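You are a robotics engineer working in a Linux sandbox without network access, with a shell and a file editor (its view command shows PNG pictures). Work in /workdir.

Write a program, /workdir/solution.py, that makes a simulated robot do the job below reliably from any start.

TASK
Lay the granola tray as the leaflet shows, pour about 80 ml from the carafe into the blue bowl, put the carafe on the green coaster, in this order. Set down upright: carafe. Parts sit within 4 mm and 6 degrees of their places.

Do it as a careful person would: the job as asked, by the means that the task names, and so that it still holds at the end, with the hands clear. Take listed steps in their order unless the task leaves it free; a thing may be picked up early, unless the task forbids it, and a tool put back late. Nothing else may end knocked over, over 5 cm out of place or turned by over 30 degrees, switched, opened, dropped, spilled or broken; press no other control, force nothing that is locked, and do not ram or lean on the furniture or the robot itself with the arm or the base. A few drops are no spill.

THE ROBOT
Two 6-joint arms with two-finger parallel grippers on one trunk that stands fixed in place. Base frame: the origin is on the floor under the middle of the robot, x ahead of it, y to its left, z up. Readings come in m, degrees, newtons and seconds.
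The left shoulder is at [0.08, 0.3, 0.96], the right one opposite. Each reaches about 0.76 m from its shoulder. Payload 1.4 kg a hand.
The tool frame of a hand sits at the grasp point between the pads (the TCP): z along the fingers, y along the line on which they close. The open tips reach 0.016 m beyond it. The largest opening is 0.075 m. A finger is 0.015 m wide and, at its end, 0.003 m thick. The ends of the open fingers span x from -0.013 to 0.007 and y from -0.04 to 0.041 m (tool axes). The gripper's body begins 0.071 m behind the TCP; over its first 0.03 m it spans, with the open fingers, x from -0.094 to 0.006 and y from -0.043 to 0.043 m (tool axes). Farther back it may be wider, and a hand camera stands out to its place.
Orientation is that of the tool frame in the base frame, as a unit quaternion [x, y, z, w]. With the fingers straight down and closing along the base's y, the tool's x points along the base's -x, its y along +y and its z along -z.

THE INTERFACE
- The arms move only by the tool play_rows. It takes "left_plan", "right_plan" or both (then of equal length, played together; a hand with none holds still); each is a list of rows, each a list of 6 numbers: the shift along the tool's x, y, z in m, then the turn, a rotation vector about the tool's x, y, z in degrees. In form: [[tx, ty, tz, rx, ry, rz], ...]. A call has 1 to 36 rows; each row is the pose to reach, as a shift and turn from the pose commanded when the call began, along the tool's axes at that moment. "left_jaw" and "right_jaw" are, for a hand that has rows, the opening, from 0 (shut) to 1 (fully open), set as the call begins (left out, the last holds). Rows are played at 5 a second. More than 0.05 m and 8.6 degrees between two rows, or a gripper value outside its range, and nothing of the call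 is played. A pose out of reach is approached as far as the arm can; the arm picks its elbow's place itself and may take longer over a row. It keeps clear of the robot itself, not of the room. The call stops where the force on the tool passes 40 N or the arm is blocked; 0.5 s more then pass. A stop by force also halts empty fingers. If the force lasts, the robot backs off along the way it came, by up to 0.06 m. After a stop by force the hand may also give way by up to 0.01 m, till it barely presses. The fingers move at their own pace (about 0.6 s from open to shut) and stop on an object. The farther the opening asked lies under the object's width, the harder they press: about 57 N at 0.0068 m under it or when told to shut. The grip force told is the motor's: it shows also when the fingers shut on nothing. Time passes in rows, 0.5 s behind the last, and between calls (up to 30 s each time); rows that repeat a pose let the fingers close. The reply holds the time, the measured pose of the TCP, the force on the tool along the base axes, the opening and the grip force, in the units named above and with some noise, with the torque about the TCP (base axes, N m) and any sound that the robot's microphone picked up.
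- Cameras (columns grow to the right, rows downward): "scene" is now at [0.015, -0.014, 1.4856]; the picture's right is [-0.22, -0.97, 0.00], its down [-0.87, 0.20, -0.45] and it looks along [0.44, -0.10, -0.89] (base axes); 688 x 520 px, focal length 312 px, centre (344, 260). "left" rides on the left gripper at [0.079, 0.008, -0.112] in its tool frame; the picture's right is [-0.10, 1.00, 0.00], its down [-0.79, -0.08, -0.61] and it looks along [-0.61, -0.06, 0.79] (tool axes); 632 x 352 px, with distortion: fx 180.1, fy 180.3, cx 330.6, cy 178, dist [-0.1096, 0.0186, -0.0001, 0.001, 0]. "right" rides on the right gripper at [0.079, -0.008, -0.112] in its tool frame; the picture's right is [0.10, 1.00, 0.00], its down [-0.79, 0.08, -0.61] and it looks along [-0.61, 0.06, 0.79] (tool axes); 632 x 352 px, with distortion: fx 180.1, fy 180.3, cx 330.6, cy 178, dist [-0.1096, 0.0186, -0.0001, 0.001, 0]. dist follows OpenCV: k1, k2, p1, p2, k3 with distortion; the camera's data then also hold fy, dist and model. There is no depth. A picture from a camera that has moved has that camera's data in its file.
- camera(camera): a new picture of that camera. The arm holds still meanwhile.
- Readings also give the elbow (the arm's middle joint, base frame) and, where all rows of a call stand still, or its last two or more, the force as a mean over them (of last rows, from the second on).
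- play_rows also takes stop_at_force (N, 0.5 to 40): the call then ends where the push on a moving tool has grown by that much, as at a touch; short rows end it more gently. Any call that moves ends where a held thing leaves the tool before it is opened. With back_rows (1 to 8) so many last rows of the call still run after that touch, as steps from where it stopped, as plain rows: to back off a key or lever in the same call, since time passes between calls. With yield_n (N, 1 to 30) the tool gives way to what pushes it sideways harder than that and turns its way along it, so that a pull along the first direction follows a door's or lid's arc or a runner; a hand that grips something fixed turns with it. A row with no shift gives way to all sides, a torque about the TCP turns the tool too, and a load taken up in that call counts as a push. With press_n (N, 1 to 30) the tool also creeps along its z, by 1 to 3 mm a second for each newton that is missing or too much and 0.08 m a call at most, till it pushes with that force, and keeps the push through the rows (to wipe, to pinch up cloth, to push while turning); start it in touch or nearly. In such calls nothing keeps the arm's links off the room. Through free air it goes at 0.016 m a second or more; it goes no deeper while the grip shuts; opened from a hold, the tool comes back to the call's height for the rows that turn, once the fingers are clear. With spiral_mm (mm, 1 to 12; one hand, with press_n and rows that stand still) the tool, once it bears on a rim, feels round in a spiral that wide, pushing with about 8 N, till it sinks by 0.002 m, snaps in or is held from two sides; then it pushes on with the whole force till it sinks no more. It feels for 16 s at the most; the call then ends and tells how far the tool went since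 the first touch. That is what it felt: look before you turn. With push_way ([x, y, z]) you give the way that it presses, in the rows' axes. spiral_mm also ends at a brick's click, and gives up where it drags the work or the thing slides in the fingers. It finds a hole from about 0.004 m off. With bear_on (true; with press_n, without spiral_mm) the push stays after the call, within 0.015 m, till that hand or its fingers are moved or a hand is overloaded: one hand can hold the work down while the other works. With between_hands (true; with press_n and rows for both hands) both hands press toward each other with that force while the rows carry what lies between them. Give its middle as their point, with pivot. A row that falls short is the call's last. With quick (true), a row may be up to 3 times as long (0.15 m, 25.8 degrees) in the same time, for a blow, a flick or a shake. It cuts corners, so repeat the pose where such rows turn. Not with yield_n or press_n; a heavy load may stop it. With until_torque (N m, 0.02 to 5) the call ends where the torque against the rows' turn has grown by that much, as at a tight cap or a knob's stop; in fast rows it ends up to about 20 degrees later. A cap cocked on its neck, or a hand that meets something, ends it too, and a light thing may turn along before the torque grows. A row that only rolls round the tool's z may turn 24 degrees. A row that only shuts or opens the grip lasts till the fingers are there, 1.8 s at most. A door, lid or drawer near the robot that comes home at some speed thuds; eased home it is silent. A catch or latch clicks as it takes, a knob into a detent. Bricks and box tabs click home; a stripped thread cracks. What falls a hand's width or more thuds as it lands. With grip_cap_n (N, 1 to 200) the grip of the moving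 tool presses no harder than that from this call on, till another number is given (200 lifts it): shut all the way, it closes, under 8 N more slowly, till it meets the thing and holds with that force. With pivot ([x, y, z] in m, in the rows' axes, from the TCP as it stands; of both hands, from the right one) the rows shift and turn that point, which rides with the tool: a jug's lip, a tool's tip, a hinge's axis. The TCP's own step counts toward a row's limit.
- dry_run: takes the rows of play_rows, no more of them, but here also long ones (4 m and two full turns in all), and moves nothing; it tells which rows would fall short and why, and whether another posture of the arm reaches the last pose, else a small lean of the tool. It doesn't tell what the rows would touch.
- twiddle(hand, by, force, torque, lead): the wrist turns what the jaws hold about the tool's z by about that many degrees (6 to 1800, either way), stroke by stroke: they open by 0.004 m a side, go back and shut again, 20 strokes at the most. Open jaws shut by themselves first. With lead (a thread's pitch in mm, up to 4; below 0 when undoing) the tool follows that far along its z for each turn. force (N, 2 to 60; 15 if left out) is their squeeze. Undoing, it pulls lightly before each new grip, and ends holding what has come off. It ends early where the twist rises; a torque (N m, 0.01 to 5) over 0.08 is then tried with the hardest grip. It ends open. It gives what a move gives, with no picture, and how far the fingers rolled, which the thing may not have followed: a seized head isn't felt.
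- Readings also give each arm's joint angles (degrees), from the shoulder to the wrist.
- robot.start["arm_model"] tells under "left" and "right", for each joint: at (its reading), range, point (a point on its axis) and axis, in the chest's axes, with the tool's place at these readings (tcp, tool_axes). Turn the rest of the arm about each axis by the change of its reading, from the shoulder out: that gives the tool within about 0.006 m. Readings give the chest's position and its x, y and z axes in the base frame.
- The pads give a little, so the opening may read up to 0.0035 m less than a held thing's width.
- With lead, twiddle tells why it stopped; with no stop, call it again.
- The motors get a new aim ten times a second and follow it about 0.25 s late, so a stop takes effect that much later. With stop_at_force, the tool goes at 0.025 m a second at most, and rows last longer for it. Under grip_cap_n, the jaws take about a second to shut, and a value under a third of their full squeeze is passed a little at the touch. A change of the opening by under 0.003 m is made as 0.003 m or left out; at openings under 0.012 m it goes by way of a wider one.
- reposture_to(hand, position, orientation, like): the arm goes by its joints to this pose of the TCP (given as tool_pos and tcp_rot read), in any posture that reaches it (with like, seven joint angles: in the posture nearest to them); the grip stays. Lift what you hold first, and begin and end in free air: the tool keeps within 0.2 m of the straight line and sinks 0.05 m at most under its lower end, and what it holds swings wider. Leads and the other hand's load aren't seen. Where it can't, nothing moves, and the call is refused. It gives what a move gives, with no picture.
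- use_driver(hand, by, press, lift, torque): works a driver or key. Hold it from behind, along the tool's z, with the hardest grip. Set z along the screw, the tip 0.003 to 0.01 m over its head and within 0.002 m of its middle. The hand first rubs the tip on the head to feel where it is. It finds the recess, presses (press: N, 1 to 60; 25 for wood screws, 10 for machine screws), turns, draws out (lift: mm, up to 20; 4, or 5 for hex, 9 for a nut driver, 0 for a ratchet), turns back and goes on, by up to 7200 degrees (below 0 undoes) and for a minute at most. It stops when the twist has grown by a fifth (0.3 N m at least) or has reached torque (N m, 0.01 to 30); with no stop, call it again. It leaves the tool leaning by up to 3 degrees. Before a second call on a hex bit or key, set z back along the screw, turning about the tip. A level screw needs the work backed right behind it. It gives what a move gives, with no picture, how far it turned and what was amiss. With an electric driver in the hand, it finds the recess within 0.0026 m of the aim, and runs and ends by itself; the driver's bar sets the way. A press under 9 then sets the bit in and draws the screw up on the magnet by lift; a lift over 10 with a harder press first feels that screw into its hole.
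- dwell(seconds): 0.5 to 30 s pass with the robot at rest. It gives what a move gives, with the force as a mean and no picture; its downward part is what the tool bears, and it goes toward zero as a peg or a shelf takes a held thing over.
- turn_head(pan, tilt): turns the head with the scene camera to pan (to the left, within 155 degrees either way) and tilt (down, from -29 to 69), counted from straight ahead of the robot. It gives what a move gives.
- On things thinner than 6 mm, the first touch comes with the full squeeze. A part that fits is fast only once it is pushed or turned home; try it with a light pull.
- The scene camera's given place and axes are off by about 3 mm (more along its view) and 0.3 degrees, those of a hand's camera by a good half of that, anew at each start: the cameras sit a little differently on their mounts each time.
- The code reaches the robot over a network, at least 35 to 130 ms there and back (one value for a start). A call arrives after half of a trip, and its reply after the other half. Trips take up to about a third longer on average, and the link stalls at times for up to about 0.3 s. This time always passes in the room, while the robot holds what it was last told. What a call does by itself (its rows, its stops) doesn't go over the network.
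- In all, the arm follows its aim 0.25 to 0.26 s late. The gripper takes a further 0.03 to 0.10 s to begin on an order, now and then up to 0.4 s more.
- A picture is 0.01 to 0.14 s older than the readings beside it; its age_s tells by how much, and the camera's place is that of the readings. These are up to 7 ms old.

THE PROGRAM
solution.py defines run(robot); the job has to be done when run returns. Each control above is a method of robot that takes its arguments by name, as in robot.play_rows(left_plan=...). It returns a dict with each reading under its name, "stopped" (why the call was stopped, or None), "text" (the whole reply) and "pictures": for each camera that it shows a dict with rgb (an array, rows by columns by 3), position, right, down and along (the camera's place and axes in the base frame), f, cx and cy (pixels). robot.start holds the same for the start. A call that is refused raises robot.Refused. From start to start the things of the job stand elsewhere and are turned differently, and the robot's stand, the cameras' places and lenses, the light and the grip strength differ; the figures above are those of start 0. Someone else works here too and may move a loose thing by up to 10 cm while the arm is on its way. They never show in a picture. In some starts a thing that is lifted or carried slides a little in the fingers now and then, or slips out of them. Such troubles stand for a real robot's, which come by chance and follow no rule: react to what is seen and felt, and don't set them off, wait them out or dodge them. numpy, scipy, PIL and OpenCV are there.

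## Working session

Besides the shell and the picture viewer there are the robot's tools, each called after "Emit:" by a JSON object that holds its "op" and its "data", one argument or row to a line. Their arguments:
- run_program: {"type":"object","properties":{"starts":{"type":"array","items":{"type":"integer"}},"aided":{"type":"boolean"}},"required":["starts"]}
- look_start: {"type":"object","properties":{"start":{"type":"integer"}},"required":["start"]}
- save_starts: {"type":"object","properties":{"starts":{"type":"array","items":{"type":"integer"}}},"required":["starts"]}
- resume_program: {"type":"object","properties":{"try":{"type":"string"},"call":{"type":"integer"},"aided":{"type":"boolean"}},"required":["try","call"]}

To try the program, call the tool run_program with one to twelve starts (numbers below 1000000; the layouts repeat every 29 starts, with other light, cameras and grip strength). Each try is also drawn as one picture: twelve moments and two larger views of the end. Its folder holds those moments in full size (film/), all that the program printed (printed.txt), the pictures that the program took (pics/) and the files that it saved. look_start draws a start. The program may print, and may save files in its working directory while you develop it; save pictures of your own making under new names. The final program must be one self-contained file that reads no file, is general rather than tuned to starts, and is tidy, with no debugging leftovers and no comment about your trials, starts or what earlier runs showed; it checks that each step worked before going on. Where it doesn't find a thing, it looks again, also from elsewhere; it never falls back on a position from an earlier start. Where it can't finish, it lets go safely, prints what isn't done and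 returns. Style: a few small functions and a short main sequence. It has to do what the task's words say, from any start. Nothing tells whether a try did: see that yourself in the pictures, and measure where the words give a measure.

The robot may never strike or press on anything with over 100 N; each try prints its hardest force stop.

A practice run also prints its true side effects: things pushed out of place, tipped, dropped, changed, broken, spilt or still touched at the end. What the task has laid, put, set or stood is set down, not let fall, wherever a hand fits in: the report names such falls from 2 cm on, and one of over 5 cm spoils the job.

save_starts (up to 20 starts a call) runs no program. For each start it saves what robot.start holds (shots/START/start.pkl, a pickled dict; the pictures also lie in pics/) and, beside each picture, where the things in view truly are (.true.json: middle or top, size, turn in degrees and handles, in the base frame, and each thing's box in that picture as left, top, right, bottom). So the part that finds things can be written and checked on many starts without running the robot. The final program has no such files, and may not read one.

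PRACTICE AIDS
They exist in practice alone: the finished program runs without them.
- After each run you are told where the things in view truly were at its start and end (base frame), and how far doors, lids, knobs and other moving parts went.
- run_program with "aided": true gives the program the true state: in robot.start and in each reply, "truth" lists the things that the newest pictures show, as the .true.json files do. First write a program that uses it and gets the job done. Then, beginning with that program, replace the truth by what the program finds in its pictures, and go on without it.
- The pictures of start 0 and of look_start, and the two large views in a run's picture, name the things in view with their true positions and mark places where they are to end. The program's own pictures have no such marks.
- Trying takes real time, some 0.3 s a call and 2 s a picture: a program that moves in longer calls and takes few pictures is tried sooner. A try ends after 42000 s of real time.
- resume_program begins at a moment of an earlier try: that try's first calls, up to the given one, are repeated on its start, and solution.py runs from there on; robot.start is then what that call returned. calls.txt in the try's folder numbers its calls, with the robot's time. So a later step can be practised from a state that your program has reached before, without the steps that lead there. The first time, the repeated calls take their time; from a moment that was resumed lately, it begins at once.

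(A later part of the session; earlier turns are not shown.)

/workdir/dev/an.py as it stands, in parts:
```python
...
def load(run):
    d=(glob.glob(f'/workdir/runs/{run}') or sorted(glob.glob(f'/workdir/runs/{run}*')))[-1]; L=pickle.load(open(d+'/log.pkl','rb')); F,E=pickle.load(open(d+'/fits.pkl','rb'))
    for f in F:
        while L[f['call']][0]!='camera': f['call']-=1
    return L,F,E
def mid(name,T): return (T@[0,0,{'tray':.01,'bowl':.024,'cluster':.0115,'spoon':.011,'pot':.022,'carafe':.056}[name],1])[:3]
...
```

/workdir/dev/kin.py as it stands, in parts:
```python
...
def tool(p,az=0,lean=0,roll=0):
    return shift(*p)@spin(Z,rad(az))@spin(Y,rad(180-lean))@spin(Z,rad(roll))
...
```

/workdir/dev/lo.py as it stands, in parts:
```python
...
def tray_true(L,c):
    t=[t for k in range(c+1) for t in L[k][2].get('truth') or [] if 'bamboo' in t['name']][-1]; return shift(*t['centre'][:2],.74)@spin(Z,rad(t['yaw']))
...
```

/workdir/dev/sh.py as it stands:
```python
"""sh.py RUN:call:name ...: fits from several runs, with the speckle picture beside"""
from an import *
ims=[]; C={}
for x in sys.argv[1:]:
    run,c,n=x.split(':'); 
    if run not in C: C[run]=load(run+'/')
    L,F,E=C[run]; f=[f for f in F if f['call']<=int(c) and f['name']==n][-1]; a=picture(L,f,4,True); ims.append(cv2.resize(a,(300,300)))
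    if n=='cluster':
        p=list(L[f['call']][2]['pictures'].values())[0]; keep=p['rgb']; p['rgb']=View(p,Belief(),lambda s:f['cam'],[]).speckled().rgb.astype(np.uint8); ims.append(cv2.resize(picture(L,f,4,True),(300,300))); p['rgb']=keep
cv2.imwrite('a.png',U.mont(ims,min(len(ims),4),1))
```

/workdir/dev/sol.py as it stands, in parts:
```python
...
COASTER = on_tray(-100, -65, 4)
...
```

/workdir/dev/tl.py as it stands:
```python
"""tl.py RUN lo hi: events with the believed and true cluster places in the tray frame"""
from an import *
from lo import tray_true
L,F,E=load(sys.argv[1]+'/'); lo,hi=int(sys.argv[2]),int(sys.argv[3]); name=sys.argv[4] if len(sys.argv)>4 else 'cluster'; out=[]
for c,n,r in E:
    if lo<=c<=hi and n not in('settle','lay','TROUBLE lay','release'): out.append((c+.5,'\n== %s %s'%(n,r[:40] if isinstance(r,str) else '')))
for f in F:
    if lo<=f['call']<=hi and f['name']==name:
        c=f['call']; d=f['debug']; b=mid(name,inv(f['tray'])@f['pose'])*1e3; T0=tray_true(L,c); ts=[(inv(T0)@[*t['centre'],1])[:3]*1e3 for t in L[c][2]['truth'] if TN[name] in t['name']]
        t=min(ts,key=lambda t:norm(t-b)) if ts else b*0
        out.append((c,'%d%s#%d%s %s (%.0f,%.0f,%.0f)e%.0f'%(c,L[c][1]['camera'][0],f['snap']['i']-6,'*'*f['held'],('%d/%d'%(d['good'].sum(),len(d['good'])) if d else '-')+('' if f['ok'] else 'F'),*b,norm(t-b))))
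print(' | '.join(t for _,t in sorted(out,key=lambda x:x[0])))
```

```bash
cd /workdir/dev; cat > ca1.py <<'E'
"""carafe: belief errors (ahead, side, up) at the stages, tray-registered; and after look_over"""
from an import *
from lo import tray_true
np.set_printoptions(precision=0)
for run in sys.argv[1:]:
  for d in sorted(glob.glob(f'/workdir/runs/{run}*')):
    L,F,E=load(d.split('/')[-1]+'/')
    for c,n,r in E:
        if n!='release' or r[1]!='carafe': continue
        s=r[0]=='right'; p=[k for k,m,x in E if m=='pick' and k<c][-1]; fs=list({f['call']:f for f in F if f['call']>p and f['name']=='carafe'}.values()); held=[f for f in fs if f['call']<=c]; after=[f for f in fs if f['call']>c][:2]
        last=held[-1]; k=last['call']; G=tray_true(L,k)@inv(last['tray']); tool=G@last['tools'][s]; y=tool[:3,1]*(1,1,0); y/=norm(y); A=np.array([np.cross(y,(0,0,1)),y,(0,0,1)])*1e3; A[0]*=np.sign(A[0]@tool[:3,2])
        tr=lambda k:[t for t in L[k][2]['truth'] if t['name']=='carafe'][0]['centre']
        carried=[(A@(mid('carafe',tool@inv(f['tools'][s])@f['pose'])-tr(k)))[0] for f in (held[3],held[4],held[-4],held[-1])]
        e=A@(mid('carafe',G@last['pose'])-tr(k)); f=after[-1]; T0=tray_true(L,f['call']); e2=A@(mid('carafe',T0@inv(f['tray'])@f['pose'])-tr(f['call'])); miss=A@(tr(f['call'])-(T0@COASTER)[:3,3])
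        tf=[f for f in F if f['call']==k and f['name']=='tray'][-1]
        print(d[-11:],r[0][0],'l%.0f'%deg(np.arccos(-tool[2,2])),'ahead by stage',np.array(carried),'last',e,'tray %d/%d'%(tf['debug']['good'].sum(),len(tf['debug']['good'])) if tf['debug'] else '-','| miss',miss[:2],'look',e2[:2])
E
python3 ca1.py 023 024 027 028; python3 sh.py 028_start27:120:cluster; python3 tl.py 028_start27 100 125
```

```text
/023_start0 r l60 ahead by stage [2. 2. 2. 2.] last [ 2. -0.  0.] tray 86/130 | miss [-2.  1.] look [-1. -0.]
/023_start2 r l60 ahead by stage [1. 0. 3. 3.] last [ 3. -2. -5.] tray 76/132 | miss [-7.  3.] look [ 0. -0.]
/023_start2 l l61 ahead by stage [-1. -1. -0. -0.] last [-0.  1. -4.] tray 204/314 | miss [-3. -7.] look [-0.  1.]
/023_start2 l l62 ahead by stage [-2. -1. -1. -0.] last [-0.  1. -5.] tray 194/301 | miss [-3. -6.] look [ 0. -0.]
/023_start2 l l61 ahead by stage [-1. -1. -1. -0.] last [-0.  1. -4.] tray 203/309 | miss [-1. -2.] look [-0.  0.]
/023_start5 r l62 ahead by stage [-1. -1.  1.  1.] last [ 1. -1. -4.] tray 73/131 | miss [-6.  3.] look [1. 0.]
/023_start5 l l62 ahead by stage [-1. -1. -1. -0.] last [-0.  0. -4.] tray 138/223 | miss [-1. -1.] look [-1. -0.]
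/024_start0 r l61 ahead by stage [-2. -2. -0. -0.] last [-0.  0. -4.] tray 98/129 | miss [-6.  3.] look [-1.  0.]
/024_start0 l l61 ahead by stage [ 1.  0. -0. -0.] last [-0.  0. -3.] tray 131/221 | miss [-4. -2.] look [-0. -1.]
/024_start0 l l61 ahead by stage [-1. -2. -2. -1.] last [-1.  1. -4.] tray 130/221 | miss [-3. -6.] look [-4. -0.]
/024_start0 l l61 ahead by stage [-3. -3. -3. -2.] last [-2.  1. -3.] tray 144/224 | miss [-3. -6.] look [-0. -1.]
/024_start0 l l61 ahead by stage [-0. -1. -1. -1.] last [-1.  0. -4.] tray 137/220 | miss [-3. -5.] look [-0. -1.]
/024_start0 l l61 ahead by stage [ 0. -0. -0. -0.] last [-0.  0. -4.] tray 137/221 | miss [-1. -1.] look [ 0. -1.]
/024_start1 r l63 ahead by stage [-1. -0.  2.  1.] last [ 1.  0. -5.] tray 109/142 | miss [-3.  3.] look [0. 0.]
/024_start1 l l59 ahead by stage [-2. -2. -1. -2.] last [-2. -1. -1.] tray 90/160 | miss [1. 1.] look [-1. -1.]
024_start17 r l67 ahead by stage [-1. -2.  0. -0.] last [-0.  0. -4.] tray 85/131 | miss [-7.  0.] look [-0. -0.]
024_start17 l l61 ahead by stage [2. 1. 1. 0.] last [ 0.  1. -5.] tray 181/305 | miss [-3. -5.] look [-0.  0.]
024_start17 l l60 ahead by stage [-2. -2. -2. -2.] last [-2.  1. -4.] tray 234/292 | miss [ 2. -1.] look [-4.  1.]
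024_start20 r l60 ahead by stage [-2. -3. -0. -0.] last [-0.  2. -4.] tray 97/132 | miss [ 0. -1.] look [-1.  2.]
027_start22 r l61 ahead by stage [0. 0. 1. 1.] last [ 1.  1. -0.] tray 41/130 | miss [-0. -0.] look [-1.  1.]
027_start23 r l55 ahead by stage [-3. -3. -5. -6.] last [-6. -3.  1.] - | miss [5. 3.] look [-2. -2.]
028_start16 r l60 ahead by stage [-1. -1. -2. -2.] last [-2.  0.  1.] tray 178/264 | miss [2. 1.] look [-1.  0.]
028_start19 r l61 ahead by stage [-2. -2. -3. -3.] last [-3. -1.  1.] tray 135/223 | miss [2. 2.] look [-1. -0.]
028_start21 r l60 ahead by stage [-3. -3. -7. -5.] last [-5. -0. -3.] tray 89/131 | miss [5. 0.] look [-2.  0.]
028_start26 l l58 ahead by stage [ 0. -4. -3. -2.] last [-2. -1. -4.] tray 91/157 | miss [2. 1.] look [ 1. -1.]
028_start27 l l61 ahead by stage [ 0.  0. -4. -4.] last [-4.  0. -2.] tray 184/263 | miss [-3.  2.] look [-0. -0.]
100s#1 24/24 (-265,-12,15)e2 | 100s#2 23/24 (-404,-23,15)e2 | 
== pick  | 103l#1 27/28 (-264,-11,15)e1 | 107l#1 31/32 (-264,-11,15)e1 | 113l#1 30/34 (-264,-11,15)e3 | 118l#1 30/32 (-266,-10,15)e5 | 120l#1* 0/17F (-264,-10,40)e26 | 120l#1* 0/17F (-264,-10,40)e26 | 
== TROUBLE pick the cluster is no longer seen in the fin | 
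== let_go  | 
== survey  | 125l#1 26/27 (-270,-8,15)e1 | 125l#2 27/28 (-408,-18,15)e2 | 
== pick 
```

```bash
cd /workdir/dev; wc -l parts/*.py; cat parts/10_geometry.py parts/20_things.py
```

```text
  157 parts/10_geometry.py
  147 parts/20_things.py
  236 parts/30_seeing.py
   38 parts/35_search.py
  161 parts/40_arm.py
  124 parts/50_plan.py
  168 parts/60_table.py
  175 parts/70_handle.py
   94 parts/80_pour.py
   35 parts/90_main.py
 1335 total
"""Lays the granola tray, pours 80 ml into the bowl and sets the carafe on its coaster.

The scene camera finds the things. A Kalman filter lays their outlines on the edges in the
hand pictures, and so learns both where they are and how far the arms' readings are off.
Lengths are in metres, angles in radians, and a pose is a 4 x 4 matrix.
"""
import copy
import itertools
from contextlib import suppress
from dataclasses import dataclass

import cv2
import numpy as np
from numpy import degrees as deg, radians as rad
from numpy.linalg import inv, norm
from scipy.ndimage import gaussian_filter1d, maximum_filter1d, uniform_filter1d
from scipy.spatial import ConvexHull
from scipy.spatial.transform import Rotation

MM = 0.001
X, Y, Z = range(3)


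class Trouble(Exception):
    """A step did not work."""


# ---------------------------------------------------------------- poses and shapes

def spin(axis, angle):
    cos, sin = np.cos(angle), np.sin(angle)
    i, j = (axis + 1) % 3, (axis + 2) % 3
    T = np.tile(np.eye(4), np.shape(angle) + (1, 1))
    T[..., i, i], T[..., i, j], T[..., j, i], T[..., j, j] = cos, -sin, sin, cos
    return T


def shift(x=0.0, y=0.0, z=0.0):
    offset = np.stack(np.broadcast_arrays(x, y, z), -1)
    T = np.tile(np.eye(4), offset.shape[:-1] + (1, 1))
    T[..., :3, 3] = offset
    return T


def pose(rotation, position):
    T = np.eye(4)
    T[:3, :3], T[:3, 3] = rotation.as_matrix(), position
    return T


def as_pose(twist):
    return pose(Rotation.from_rotvec(twist[3:]), twist[:3])


def as_twist(T):
    return np.r_[T[:3, 3], Rotation.from_matrix(T[:3, :3]).as_rotvec()]


def carry(T, points):
    return points @ np.swapaxes(T[..., :3, :3], -1, -2) + T[..., None, :3, 3]


def heading(T):
    return np.arctan2(T[1, 0], T[0, 0])


def slant(T):
    return np.arccos(np.clip(T[2, 2], -1, 1))


def levelled(T, height):
    return shift(T[0, 3], T[1, 3], height) @ spin(Z, heading(T))


def lathe(*profile, at=(0, 0), count=36):
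    """Rings of points, from (radius, height) pairs in mm."""
    turn = np.linspace(0, 2 * np.pi, count, endpoint=False)
    return MM * np.vstack([np.c_[at[0] + r * np.cos(turn), at[1] + r * np.sin(turn), np.full(count, z)]
                           for r, z in profile])


def frame(half_x, half_y, z, at=(0, 0), count=12):
    """Points round a level rectangle, from sizes in mm."""
    corners = np.array([(-1, -1, 1), (1, -1, 1), (1, 1, 1), (-1, 1, 1)]) * (half_x, half_y, z) + (*at, 0)
    return MM * np.linspace(corners, np.roll(corners, -1, 0), count, endpoint=False).reshape(-1, 3)


def block(*sections):
    """Corners of a convex piece, from sections (x from, x to, y from, y to, z) in mm."""
    return MM * np.array([(x, y, s[4]) for s in sections for x in s[:2] for y in s[2:4]])


# ---------------------------------------------------------------- the arms' build

UPPER_ARM, FOREARM, CRANK, WRIST, HAND, HAND_OFFSET = 0.264, 0.2522, rad(13.76), 0.0739, 0.1665, 0.0437
LOW, HIGH = rad([-100, -30, 35, -84, -84, -114]), rad([100, 112, 160, 84, 84, 114])
FRICTION_LAG = rad([0.56, 1.5, 0.9, 0.92, 0.82, 0.83])      # how far each joint trails its command
BACKLASH = rad([0.16, 0.09, 0.03, 0.04, 0.1, 0.08])         # the part of this that the readings do not show
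JOINT_SCATTER = rad([0.08, 0.25, 0.2, 0.2, 0.17, 0.2])      # how exactly a small step can be made
STIFFNESS = np.array([80, 80, 80, 10, 10, 10])              # N m per radian
BODY_MIDDLE, BODY_REACH = (0, 0, 0.93), (0.16, 0.42, 0.08)
WIDEST = 0.075
FINGER = [block((-7, 7, 0, 3, 16), (-13, 7, 0, 5.5, 9), (-48, 7, 0, 17, -25)),
          block((-48, 7, 0, 17, -25), (-90, 7, 0, 26, -43), (-90, 7, 0, 26, -62))]
PALM = [block((-94, 7, -50, 50, -62), (-94, 7, -45, 45, -105)),
        block((-78, -10, -34, 34, -105), (-95, 10, -50, 50, -230)),
        block((-15, 102, -20, 20, -106), (-15, 102, -20, 20, -136))]


def forward(base, joints):
    swing, shoulder, elbow, pitch, yaw, roll = np.moveaxis(joints, -1, 0)
    return (shift(*base) @ spin(Z, swing) @ shift(0.02) @ spin(Y, shoulder) @ shift(z=UPPER_ARM)
            @ spin(Y, elbow - CRANK) @ shift(z=FOREARM) @ spin(Y, pitch + CRANK) @ shift(z=WRIST)
            @ spin(X, yaw) @ spin(Z, roll) @ shift(HAND_OFFSET, 0, HAND))


def inverse(base, T):
    x, y, z = np.moveaxis((T @ [-HAND_OFFSET, 0, -HAND, 1])[..., :3] - base, -1, 0)
    swing = np.arctan2(y, x)
    R = spin(Z, -swing) @ T
    tip = np.arctan2(R[..., 0, 2], R[..., 2, 2]) % (2 * np.pi)
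    out, up = np.hypot(x, y) - 0.02 - WRIST * np.sin(tip), z - WRIST * np.cos(tip)
    bend = np.arccos(np.clip((out**2 + up**2 - UPPER_ARM**2 - FOREARM**2) / (2 * UPPER_ARM * FOREARM), -1, 1))
    shoulder = np.arctan2(out, up) - np.arctan2(FOREARM * np.sin(bend), UPPER_ARM + FOREARM * np.cos(bend))
    return np.stack([swing, shoulder, bend + CRANK, tip - shoulder - bend - CRANK,
                     -np.arcsin(np.clip(R[..., 1, 2], -1, 1)), np.arctan2(R[..., 1, 0], R[..., 1, 1])], -1)


def slack(base, joints):
    """How far an arm is from its joints' ends and, with 4 mm for a degree, from the robot's own body."""
    outside = np.abs(carry(forward(base, joints), np.vstack(PALM)) - BODY_MIDDLE) - BODY_REACH
    return np.minimum(np.minimum(joints - LOW, HIGH - joints).min(-1), rad(outside.max(-1).min(-1) / (4 * MM)))


def gripper(opening):
    """The hand as convex pieces in the tool frame."""
    return [(piece + (0, opening / 2, 0)) * (1, side, 1) for piece in FINGER for side in (1, -1)] + PALM


def clearance(tools, pieces, points):
    """For each tool pose, how near the pieces that ride with it come to any of the points."""
    gaps = np.full(len(tools), 1.0)
    planes = [np.unique(ConvexHull(piece).equations.round(5), axis=0).astype(np.float32) for piece in pieces]
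    for i, local in enumerate(carry(inv(tools), points).astype(np.float32)):
        local = local[norm(local - (0, 0, -0.06), axis=1) < 0.22]
        if len(local):
            gaps[i] = min((local @ plane[:, :3].T + plane[:, 3]).max(1).min() for plane in planes)
    return gaps


def grips(spots, leans, tilts=(0,), turns=(0,), bite=8):
    """Tool poses that close on a spot (mm) of a thing, this far (mm) beyond the grasp point."""
    return np.array([shift(*np.multiply(spot, MM)) @ spin(Z, rad(turn)) @ spin(X, rad(tilt))
                     @ spin(Y, rad(180 - lean)) @ shift(2 * MM, 0, -bite * MM)
                     for spot, lean, tilt, turn in itertools.product(spots, leans, tilts, turns)])


# ---------------------------------------------------------------- the things

TABLE, START_HEIGHT, FLOOR = 0.74, 0.7435, 8 * MM     # FLOOR: the tray's, above the table
ANY_EDGE, DARK_LINE, WOOD_BEGINS = "any edge", "dark line", "wood begins"

# A tone is log brightness, log red/green and log green/blue. These are middle and spread, against the table's;
# the oats are measured against what lies round them.
SHADE, REDNESS = np.float32((-0.7, 0.06, 0.12)), np.float32((0.08, 1, 0))     # shade does not change the redness
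COLOURS = {"white": ((0.1, 0.05, -0.03), (0.6, 0.045, 0.07)),
           "wood": ((-0.4, 0.29, 0.39), (0.8, 0.13, 0.16)),
           "cork": ((-0.7, -0.3, 0.17), (0.7, 0.14, 0.12)),
           "blue": ((0, -0.17, -0.24), (1.2, 0.16, 0.15)),
           "oats": ((-1.1, 0.2, 0.38), (0.8, 0.14, 0.22)),
           "green": ((-0.6, -0.54, 0.37), (0.9, 0.24, 0.2)),
           "steel": ((-0.9, 0.03, -0.03), (0.6, 0.1, 0.13)),
           "syrup": ((-1.2, 0.53, 0.4), (0.6, 0.2, 0.3))}


def on_tray(x, y, z=0, turn=0):
    return shift(x * MM, y * MM, FLOOR + z * MM) @ spin(Z, rad(turn))


# The places that the leaflet shows, in the tray's frame.
BOWL_PLACE, POT_PLACE, SPOON_PLACE = on_tray(-6, 12), on_tray(-108, 68), on_tray(108, 0, turn=90)
CLUSTER_PLACES = [on_tray(-6, 31.6, 4), on_tray(-23, 2.2, 4), on_tray(11, 2.2, 4)]
COASTER = on_tray(-100, -65, 4)


def spread(across, up, tilt, turn):
    """Standard deviations of a pose, from mm and degrees."""
    return np.r_[across * MM, across * MM, up * MM, rad([tilt, tilt, turn])]


def turns(*degrees):
    return spin(Z, rad(np.arange(*degrees)))


@dataclass
class Outline:
    """A convex piece of a thing, and how the tone changes from outside it to inside."""
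    points: np.ndarray
    step: object
    rough: float = 0.2 * MM
    side: int = 0           # 1 or -1: only the half toward or away from the camera shows
    top: float = np.inf     # nothing shows above this height


@dataclass
class Kind:
    name: str
    solid: np.ndarray       # points on its surface; the origin is the middle of its foot
    outlines: list
    marks: list             # (points, colour, weight) that tell it in a picture; the first is round
    least: float            # the score that its marks have to reach
    headings: np.ndarray = None     # the turns to try in a search, unless it is round
    grips: np.ndarray = None        # the best first
    width: float = 0.0      # between the pads
    opening: float = 0.0    # of the fingers to take it
    parting: float = 0.016  # how far they part to leave it
    squeeze: float = 0.0    # N
    weight: float = 0.0     # N
    play: tuple = (1.5, 3, 4, 3)    # how it may shift in the fingers, as for spread()
    rests: tuple = ()       # where it can wait on the tray for another grip or the other hand


def dots(*profile, at=(0, 0)):
    return lathe(*profile, at=at, count=10)


def oval_bar(*sections):
    """Points round oval sections (x, half width, half thickness, height) in mm."""
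    turn = np.linspace(0, 2 * np.pi, 12, endpoint=False)
    return MM * np.vstack([np.c_[np.full(12, x), w * np.cos(turn), z + t * np.sin(turn)] for x, w, t, z in sections])


def leaflet_kind():
    sheet = lambda points: carry(spin(Y, rad(-70)) @ shift(141 * MM), points)
    page = np.vstack([frame(141 * share, 210 * share, 0) for share in (1, 0.8, 0.6, 0.4)])
    marks = [(sheet(frame(136, 205, 0, count=8)), "white", 0.7), (sheet(frame(150, 219, 0, count=8)), "white", -0.5),
             (sheet(frame(100, 150, 0)), DARK_LINE, 1)]
    return Kind("leaflet", sheet(page), [], marks, 0.4, turns(-12, 13, 2))


def tray_kind():
    box, coaster = np.r_[frame(150, 115, 0), frame(150, 115, 20)], (-100, -65)
    solid = np.r_[frame(147, 112, 20, count=30), frame(26, 109, 14, (108, 0), count=24)]
    outlines = [Outline(box, WOOD_BEGINS), Outline(lathe((40, 8.5), (40, 12), at=coaster), (0, -0.6, -0.2))]
    marks = [(dots((33, 12), at=coaster), "cork", 0.3), (frame(142, 107, 15, count=8), "wood", 0.7),
             (frame(160, 125, 10, count=8), "wood", -0.7)]
    return Kind("tray", solid, outlines, marks, 0.62, turns(0, 360, 3))


def bowl_kind():
    body = lathe((41, 0.7), (46.7, 8), (49, 18), (52, 30), (54, 40), (59.8, 47.3))
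    marks = [(dots((53, 47), (45, 47)), "blue", 1), (lathe((66, 45), count=20), "blue", -0.7)]
    rim = grips([(0, 52, 30)], (20, 10, 30, 40, 50), [-16], bite=0)
    both = np.stack([rim, np.diag([1, -1, 1, 1]) @ rim @ np.diag([1, -1, 1, 1])], 1).reshape(-1, 4, 4)
    inside = lathe((38, 5), (43, 11), (46, 20), (49, 30), (52, 40), (55, 47))
    return Kind("bowl", np.r_[body, inside], [Outline(body, (0, -0.11, -0.11), 0.6 * MM)], marks, 0.45,
                grips=both, width=4 * MM, opening=40 * MM, parting=34 * MM, squeeze=40, weight=0.9)


def cluster_kind():
    body = lathe((12.7, 1), (14.9, 6), (11.7, 13), (5.7, 21.8), count=16)
    marks = [(dots((9, 12), (4, 12)), "oats", 1), (dots((22, 12), (27, 12)), "oats", -1.5)]
    return Kind("cluster", body, [Outline(body, (0, 0.2, 0.35), 1.2 * MM)], marks, 0.74,
                grips=grips([(0, 0, 12)], (15, 22, 8, 28, 34, 40), bite=6.5), width=28 * MM, opening=39 * MM,
                parting=7 * MM, squeeze=4, play=(1.5, 2, 2, 0), rests=[COASTER])


def spoon_kind():
    handle = oval_bar((-98.5, 4, 2, 5.4), (-92.5, 10.8, 5.6, 5.4), (-50, 10.9, 7.3, 9), (10.7, 8.6, 6.3, 15.6))
    head = lathe((20.7, 10), (12.4, 2.4)) * (1.46, 1, 1) + (68.3 * MM, 0, 0)
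    marks = [(dots((5, 9), at=(-44, 0)), "green", 0.1), (frame(48, 5, 9, (-44, 0), 5), "green", 0.65),
             (frame(63, 19, 9, (-44, 0), 5), "green", -0.5), (dots((12, 8), at=(70, 0)), "steel", 0.25)]
    outlines = [Outline(handle, (0, -0.35, 0.05), 0.7 * MM), Outline(head, ANY_EDGE, 0.7 * MM)]
    return Kind("spoon", np.r_[handle, head], outlines, marks, 0.55, turns(0, 360, 3),
                grips=grips([(-22, 0, 11.5), (-55, 0, 11)], (20, 10, 30, 0, 40, -10), (0, 10, -10), (0, 180), bite=9),
                width=21 * MM, opening=33 * MM, parting=11 * MM, squeeze=25, weight=0.3,
                rests=[on_tray(x, y, z, turn + back) for back in (0, 180)
                       for x, y, z, turn in ((-32, -82, 2, 0), (-106, 0, 4, 90), (-100, -4, 4, 105))])


def pot_kind():
    body, mouth = lathe((22.3, 1.8), (22.4, 15), (22.5, 30), (22.5, 42.5)), lathe((18.3, 44))
    outlines = [Outline(body, ANY_EDGE), Outline(mouth, (0, 0.5, 0.3), side=1), Outline(mouth, (-0.4, 0, 0), side=-1)]
    marks = [(dots((8, 38), (3, 38)), "syrup", 0.6), (dots((22, 44)), "white", 0.4)]
    return Kind("pot", body, outlines, marks, 0.62, grips=grips([(0, 0, 27)], (25, 35, 15, 45, 52), bite=2),
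                width=45 * MM, opening=62 * MM, squeeze=20, weight=0.7, rests=[COASTER])


def carafe_kind():
    body = lathe((26, 0), (26, 25), (25.5, 50), (24.5, 75), (20, 95), (20, 112))
    outlines = [Outline(lathe((18.7, 111.3)), DARK_LINE),
                Outline(lathe((24, 4.3), (26.3, 8), (25.6, 55), (25.3, 74)), ANY_EDGE, 0.6 * MM, top=72 * MM),
                Outline(lathe((24, 4.3), (24, 20)), (0.3, 0, 0), top=5 * MM)]
    marks = [(lathe((19, 111), count=24), DARK_LINE, 0.9), (dots((11, 111), (28, 111)), DARK_LINE, -0.6),
             (dots((12, 12), (12, 35)), "white", 0.4), (dots((12, 12), (12, 35)), DARK_LINE, -1)]
    return Kind("carafe", body, outlines, marks, 0.7, grips=grips([(0, 0, 62)], (60, 55, 65, 50), bite=2),
                width=50 * MM, opening=WIDEST, parting=26 * MM, squeeze=45, weight=2.6, play=(1.5, 0.4, 0.5, 0),
                rests=[on_tray(40, -78)])


LEAFLET, TRAY, BOWL, CLUSTER = leaflet_kind(), tray_kind(), bowl_kind(), cluster_kind()
SPOON, POT, CARAFE = spoon_kind(), pot_kind(), carafe_kind()
```

```bash
cd /workdir/dev; cat parts/30_seeing.py parts/35_search.py
```

```text
# ---------------------------------------------------------------- seeing

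class Belief:
    """One Gaussian over all errors: of the arms, of the cameras and of the things' poses."""

    def __init__(self):
        self.mean, self.cov = np.zeros(0), np.zeros((0, 0))

    def add(self, sigma):
        part = np.arange(len(sigma)) + len(self.mean)
        self.mean, self.cov = np.pad(self.mean, (0, len(sigma))), np.pad(self.cov, (0, len(sigma)))
        self.forget(part, sigma)
        return part

    def forget(self, part, sigma, keep=0.0):
        self.mean[part] *= keep
        self.cov[part] *= keep
        self.cov[:, part] *= keep
        self.cov[part, part] += np.square(sigma) * (1 - keep**2)


class Thing:
    def __init__(self, belief, kind):
        self.belief, self.kind, self.error = belief, kind, belief.add(np.zeros(6))
        self.anchor = self.holder = self.origin = None
        self.blanks = []    # where a hand went for it in vain

    def put(self, at, sigma, holder=None):
        self.anchor, self.holder = at if holder is None else inv(holder.pose()) @ at, holder
        self.belief.forget(self.error, np.zeros(6))
        self.loosen(sigma)

    def loosen(self, sigma):
        self.belief.cov[self.error, self.error] += np.square(sigma) * (1, 1, 1, 1, 1, self.kind.headings is not None)

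    def pose(self, state=None):
        state = self.belief.mean if state is None else state
        own = self.anchor @ as_pose(state[self.error])
        return own if self.holder is None else self.holder.pose(state) @ own

    def within(self, other):
        return inv(other.pose()) @ self.pose()

    def distance(self, point):
        return norm(self.pose()[:2, 3] - point[:2])

    def points(self):
        return carry(self.pose(), self.kind.solid)

    def pieces(self):
        return [carry(self.pose(), outline.points) for outline in self.kind.outlines]


def tone_of(rgb):
    logs = np.log(cv2.GaussianBlur(rgb, (0, 0), 0.7) + 6)
    return np.dstack([logs.mean(2), -np.diff(logs, axis=2)])


def camera_pose(picture):
    axes = np.column_stack([picture[name] for name in ("right", "down", "along")])
    return pose(Rotation.from_matrix(axes), picture["position"])


class View:
    """A picture, with a function that gives the camera's pose from the errors that it depends on."""

    def __init__(self, picture, belief, pose_of, errors, hidden_by=()):
        self.belief, self.pose_of, self.errors = belief, pose_of, errors
        self.focal = np.array([picture["f"], picture.get("fy", picture["f"])])
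        self.centre, self.lens = np.array([picture["cx"], picture["cy"]]), picture.get("dist", np.zeros(5))
        self.rgb = picture["rgb"].astype(np.float32)
        self.tone, self.blur = tone_of(self.rgb), 0.5
        self.free = np.pad(np.ones(np.subtract(self.rgb.shape[:2], 4), np.float32), 2) * ~self.covered(hidden_by)

    def pose(self):
        return self.pose_of(self.belief.mean)

    def pixels(self, points, camera=None):
        local = carry(inv(self.pose() if camera is None else camera), points)
        x, y = np.moveaxis(local[..., :2] / np.maximum(local[..., 2:], MM), -1, 0)
        k1, k2, p1, p2, k3 = self.lens
        r = x * x + y * y
        gain = 1 + r * (k1 + r * (k2 + r * k3))
        bent = np.stack([x * gain + 2 * p1 * x * y + p2 * (r + 2 * x * x),
                         y * gain + 2 * p2 * x * y + p1 * (r + 2 * y * y)], -1)
        return np.clip(bent * self.focal + self.centre, -3000, 3000)

    @staticmethod
    def sample(image, pixels):
        return cv2.remap(image, pixels.astype(np.float32), None, cv2.INTER_LINEAR)

    def silhouette(self, points, camera):
        """Points 3 pixels apart on the outline of a convex piece, and its normals in the picture."""
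        local = carry(inv(camera), points)
        ahead = local[:, 2] > 0.25 * norm(local[:, :2], axis=1)
        if ahead.sum() < 3:
            return np.zeros((0, 3)), np.zeros((0, 2))
        flat = (1000 * local[ahead, :2] / local[ahead, 2:]).astype(np.float32)
        corners = points[ahead][cv2.convexHull(flat, returnPoints=False)[:, 0]]
        loop = np.linspace(corners, np.roll(corners, -1, 0), 8, endpoint=False, axis=1).reshape(-1, 3)
        loop = np.r_[loop, loop[:1]]
        way = np.r_[0, np.cumsum(np.clip(norm(np.diff(self.pixels(loop, camera), axis=0), axis=1), 1e-6, 100))]
        stations = np.arange(0, way[-1], min(3, way[-1] / 24))
        before, rim, after = (np.column_stack([np.interp(stations + d, way, c, period=way[-1]) for c in loop.T])
                              for d in (-1.5, 0, 1.5))
        du, dv = (self.pixels(after, camera) - self.pixels(before, camera)).T
        return rim, np.c_[dv, -du] / (np.hypot(du, dv)[:, None] + 1e-9)

    def covered(self, pieces):
        mask = np.zeros(self.rgb.shape[:2], np.uint8)
        for piece in pieces:
            rim = self.silhouette(piece, self.pose())[0]
            if len(rim):
                cv2.fillPoly(mask, [self.pixels(rim).round().astype(np.int32)], 1)
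        return mask > 0

    def without(self, hidden):
        view = copy.copy(self)
        view.free = self.free * ~hidden
        return view

    def speckled(self):
        """The picture with only its speckled patches, brown on white. Nothing else tells oats from wood."""
        corners = np.float32(cv2.cornerHarris(self.tone[..., 0], 4, 3, 0.04) > 1.2e-6)
        disc = cv2.getStructuringElement(cv2.MORPH_ELLIPSE, (9, 9))
        patches = cv2.morphologyEx(cv2.GaussianBlur(corners, (0, 0), 1.5), cv2.MORPH_OPEN, disc)
        view = copy.copy(self)
        view.rgb = 200 - np.clip(2.5 * patches - 1.25, 0, 1)[..., None] * np.float32((115, 133, 157))
        view.tone, view.blur = tone_of(view.rgb), 2
        return view

    def edges(self, pixels, normals, step, reach):
        """How far along each normal the best edge lies, and how well it shows (0 to 1)."""
        offsets = np.arange(-reach - 4, reach + 4.1, 0.5)
        line = pixels[:, None] + offsets[:, None] * normals[:, None]
        across = (normals[:, ::-1] * (-1, 1))[:, None]
        tone, rgb = (sum(self.sample(image, line + k * across) for k in (-1, 0, 1)) / 3
                     for image in (self.tone, self.rgb))
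        tone = uniform_filter1d(tone, 3, axis=1)
        inside, middle, outside = tone[:, 4:-12], tone[:, 8:-8], tone[:, 12:-4]
        if step == DARK_LINE:
            match = (np.minimum(inside, outside) - middle)[..., 0] / 0.15
        elif step == ANY_EDGE:
            match = norm((inside - outside) * (1, 2, 2), axis=2) / 0.2
        elif step == WOOD_BEGINS:
            beyond = pixels[:, None] + np.arange(0, reach + 12, 2)[:, None] * normals[:, None]
            ground = uniform_filter1d(self.sample(self.tone, beyond) @ REDNESS, 3).min(1, keepdims=True)
            match = (np.minimum(inside @ REDNESS, ground + 0.22) - outside @ REDNESS) / 0.17
        else:
            match = (inside - outside) @ step / np.dot(step, step)
        match *= uniform_filter1d(self.sample(self.free, line), 15, axis=1)[:, 8:-8] > 0.99
        best = np.argmax(np.tanh(match) * (1 - 0.4 * (offsets[8:-8] / (reach + 2))**2), 1)
        each = np.arange(len(best))
        if step == DARK_LINE:
            sharp = gaussian_filter1d(tone[..., 0], 1.5, axis=1, order=2)
        else:
            inner, outer = rgb[each, best + 4] + 1, rgb[each, best + 12] + 1
            shade = 1 if step == ANY_EDGE else ((outer * inner).sum(1) / (inner * inner).sum(1))[:, None]
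            sharp = np.einsum("ntc,nc->nt", gaussian_filter1d(rgb, 1, axis=1, order=1), outer - shade * inner)
        near = best[:, None] + 8 + np.arange(-3, 4)
        sharp = np.take_along_axis(sharp, near, 1)
        peak = np.maximum(sharp - 0.6 * sharp.max(1, keepdims=True), 0) + 1e-9
        return (peak * offsets[near]).sum(1) / peak.sum(1), np.clip(2.5 * match[each, best] - 0.75, 0, 1)

    def matches(self, outlines, camera, reach):
        """Rows of: outline point, normal, edge pixel, strength, scatter in pixels, outline number."""
        rows = [np.zeros((0, 10))]
        for number, outline in enumerate(outlines):
            points, normals = self.silhouette(outline.points, camera)
            if len(points) == 0:
                continue
            pixels = self.pixels(points, camera)
            outward = points[:, :2] - outline.points[:, :2].mean(0)
            facing = outward @ camera[:2, 3] / (norm(outward, axis=1) * norm(camera[:2, 3]) + 1e-9)
            shown = (self.sample(self.free, pixels[None])[0] > 0.99) & (points[:, Z] < outline.top)
            shown &= outline.side * (facing - 0.35 * outline.side) >= 0
            if shown.any():
                points, normals, pixels = points[shown], normals[shown], pixels[shown]
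                offset, strength = self.edges(pixels, normals, outline.step, reach)
                scatter = np.hypot(self.blur, outline.rough * self.focal[0] / norm(points - camera[:3, 3], axis=1))
                rows.append(np.c_[points, normals, pixels + offset[:, None] * normals, strength, scatter,
                                  np.full(len(points), number)])
        return np.vstack(rows)

    def fit(self, thing, least=0.33):
        """Lays the thing's outlines on the picture. Where enough of them fit, the belief learns from it.

        Tells whether they did, or gives None where too little of the thing could show.
        """
        belief, outlines = self.belief, thing.kind.outlines
        if not outlines:
            return None
        active = np.r_[self.errors, thing.error]
        nudges = 1e-5 * np.eye(len(belief.mean))[active]
        camera = lambda state: inv(thing.pose(state)) @ self.pose_of(state)
        state, prior = belief.mean, belief.cov[np.ix_(active, active)]
        moves = np.array([as_twist(inv(camera(state)) @ camera(state + nudge)) for nudge in nudges]).T / 1e-5

        def slopes(points, at):
            here = self.pixels(points, at)
            return here, np.stack([self.pixels(points, at @ as_pose(d)) - here for d in 1e-5 * np.eye(6)], -1) / 1e-5 @ moves

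        here, slope = slopes(np.vstack([outline.points for outline in outlines]), camera(state))
        shown = self.sample(self.free, here[None])[0] > 0.99
        if not shown.any():
            return None
        doubt = np.median(np.sqrt(np.einsum("nij,jk,nik->n", slope, prior, slope))[shown])
        for reach in np.geomspace(np.clip(2 * doubt + 2, 4, 30), 3, 4 if doubt < 8 else 7).round():
            rows = self.matches(outlines, camera(state), reach)
            if len(rows) < 16:
                return None
            here, slope = slopes(rows[:, :3], camera(state))
            normals, strength, scatter = rows[:, 3:5], rows[:, 7], rows[:, 8]
            swell = rows[:, 9:] == np.arange(len(outlines))
            design = np.c_[np.einsum("ni,nij->nj", normals, slope), swell]
            step = np.r_[(state - belief.mean)[active], np.zeros(len(outlines))]
            target = ((rows[:, 5:7] - here) * normals).sum(1) + design @ step
            joint = np.diag(np.r_[np.zeros(len(active)), (0.7 * scatter @ swell / (swell.sum(0) + 1e-6))**2])
            joint[:len(active), :len(active)] = prior
            for width in np.geomspace(reach / 2, max(reach / 8, 0.5), 4):
                scale = np.maximum(width, 1.5 * scatter)
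                weight = 0.4 * strength / (1 + ((target - design @ step) / scale)**2)**2 / scale**2
                info = design.T @ (weight[:, None] * design)
                gain = inv(np.eye(len(joint)) + info @ joint)
                pull = gain @ design.T @ (weight * target)
                step = joint @ pull
            state = belief.mean + belief.cov[:, active] @ pull[:len(active)]
        good = strength * (np.abs(target - design @ step) < 2 * scatter)
        View.debug = dict(rows=rows, miss=target - design @ step, good=good, swell=step[len(active):], doubt=doubt)
        if good.sum() < max(9, least * len(rows)):
            return False
        learned = belief.cov[:, active] @ (gain @ info)[:len(active), :len(active)] @ belief.cov[active]
        belief.mean, belief.cov = state, belief.cov - (learned + learned.T) / 2
        return True


def area(x_from, x_to, y_from, y_to, z):
    """A grid of points at one height."""
    x, y = np.meshgrid(np.arange(x_from, x_to, 3.5 * MM), np.arange(y_from, y_to, 3.5 * MM))
    return np.dstack([x, y, np.full_like(x, z)])


def likeness(view, colour, cast):
    """For each pixel, how well it matches a colour (0 to 1)."""
    if colour == DARK_LINE:
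        dark = cv2.morphologyEx(view.tone[..., 0], cv2.MORPH_BLACKHAT, np.ones((5, 5), np.uint8))
        return view.free * np.tanh(dark / 0.15)
    if colour == "oats":
        size = 2 * int(0.05 * view.focal[0] / (view.pose()[Z, 3] - TABLE)) + 1
        cast = tone_of(cv2.medianBlur(view.rgb.astype(np.uint8), size).astype(np.float32))
    middle, width = np.float32(COLOURS[colour])
    shades = (0, 0.5, 1) if colour == "white" else (0,)
    misses = [np.square(np.square((view.tone - cast - middle - shade * SHADE) / width)).sum(2) for shade in shades]
    return view.free * np.exp(-0.5 * np.min(misses, 0))


def search(view, kind, cast, spots, favour):
    """The score and the pose of the best match for a kind of thing on a grid of spots; `favour` adds to their scores."""
    maps = {colour: likeness(view, colour, cast) for _, colour, _ in kind.marks}
    centre = kind.marks[0][0].mean(0) * (1, 1, 0)

    def score(marks, places, turn):
        return sum(weight / len(points) * view.sample(maps[colour], view.pixels(places + turn[:, :3, :3] @ (point - centre)))
                   for points, colour, weight in marks for point in points)

    rough = score(kind.marks if kind.headings is None else kind.marks[:1], spots, np.eye(4)[None])
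    best = np.argsort(-rough - favour, axis=None)[:800]
    places = spots.reshape(-1, 3)[best]
    headings = np.eye(4)[None] if kind.headings is None else kind.headings
    scores = score(kind.marks, places[:, None], headings) + favour.ravel()[best, None]
    i, j = np.unravel_index(scores.argmax(), scores.shape)
    return scores[i, j], shift(*places[i]) @ headings[j] @ shift(*-centre)
```

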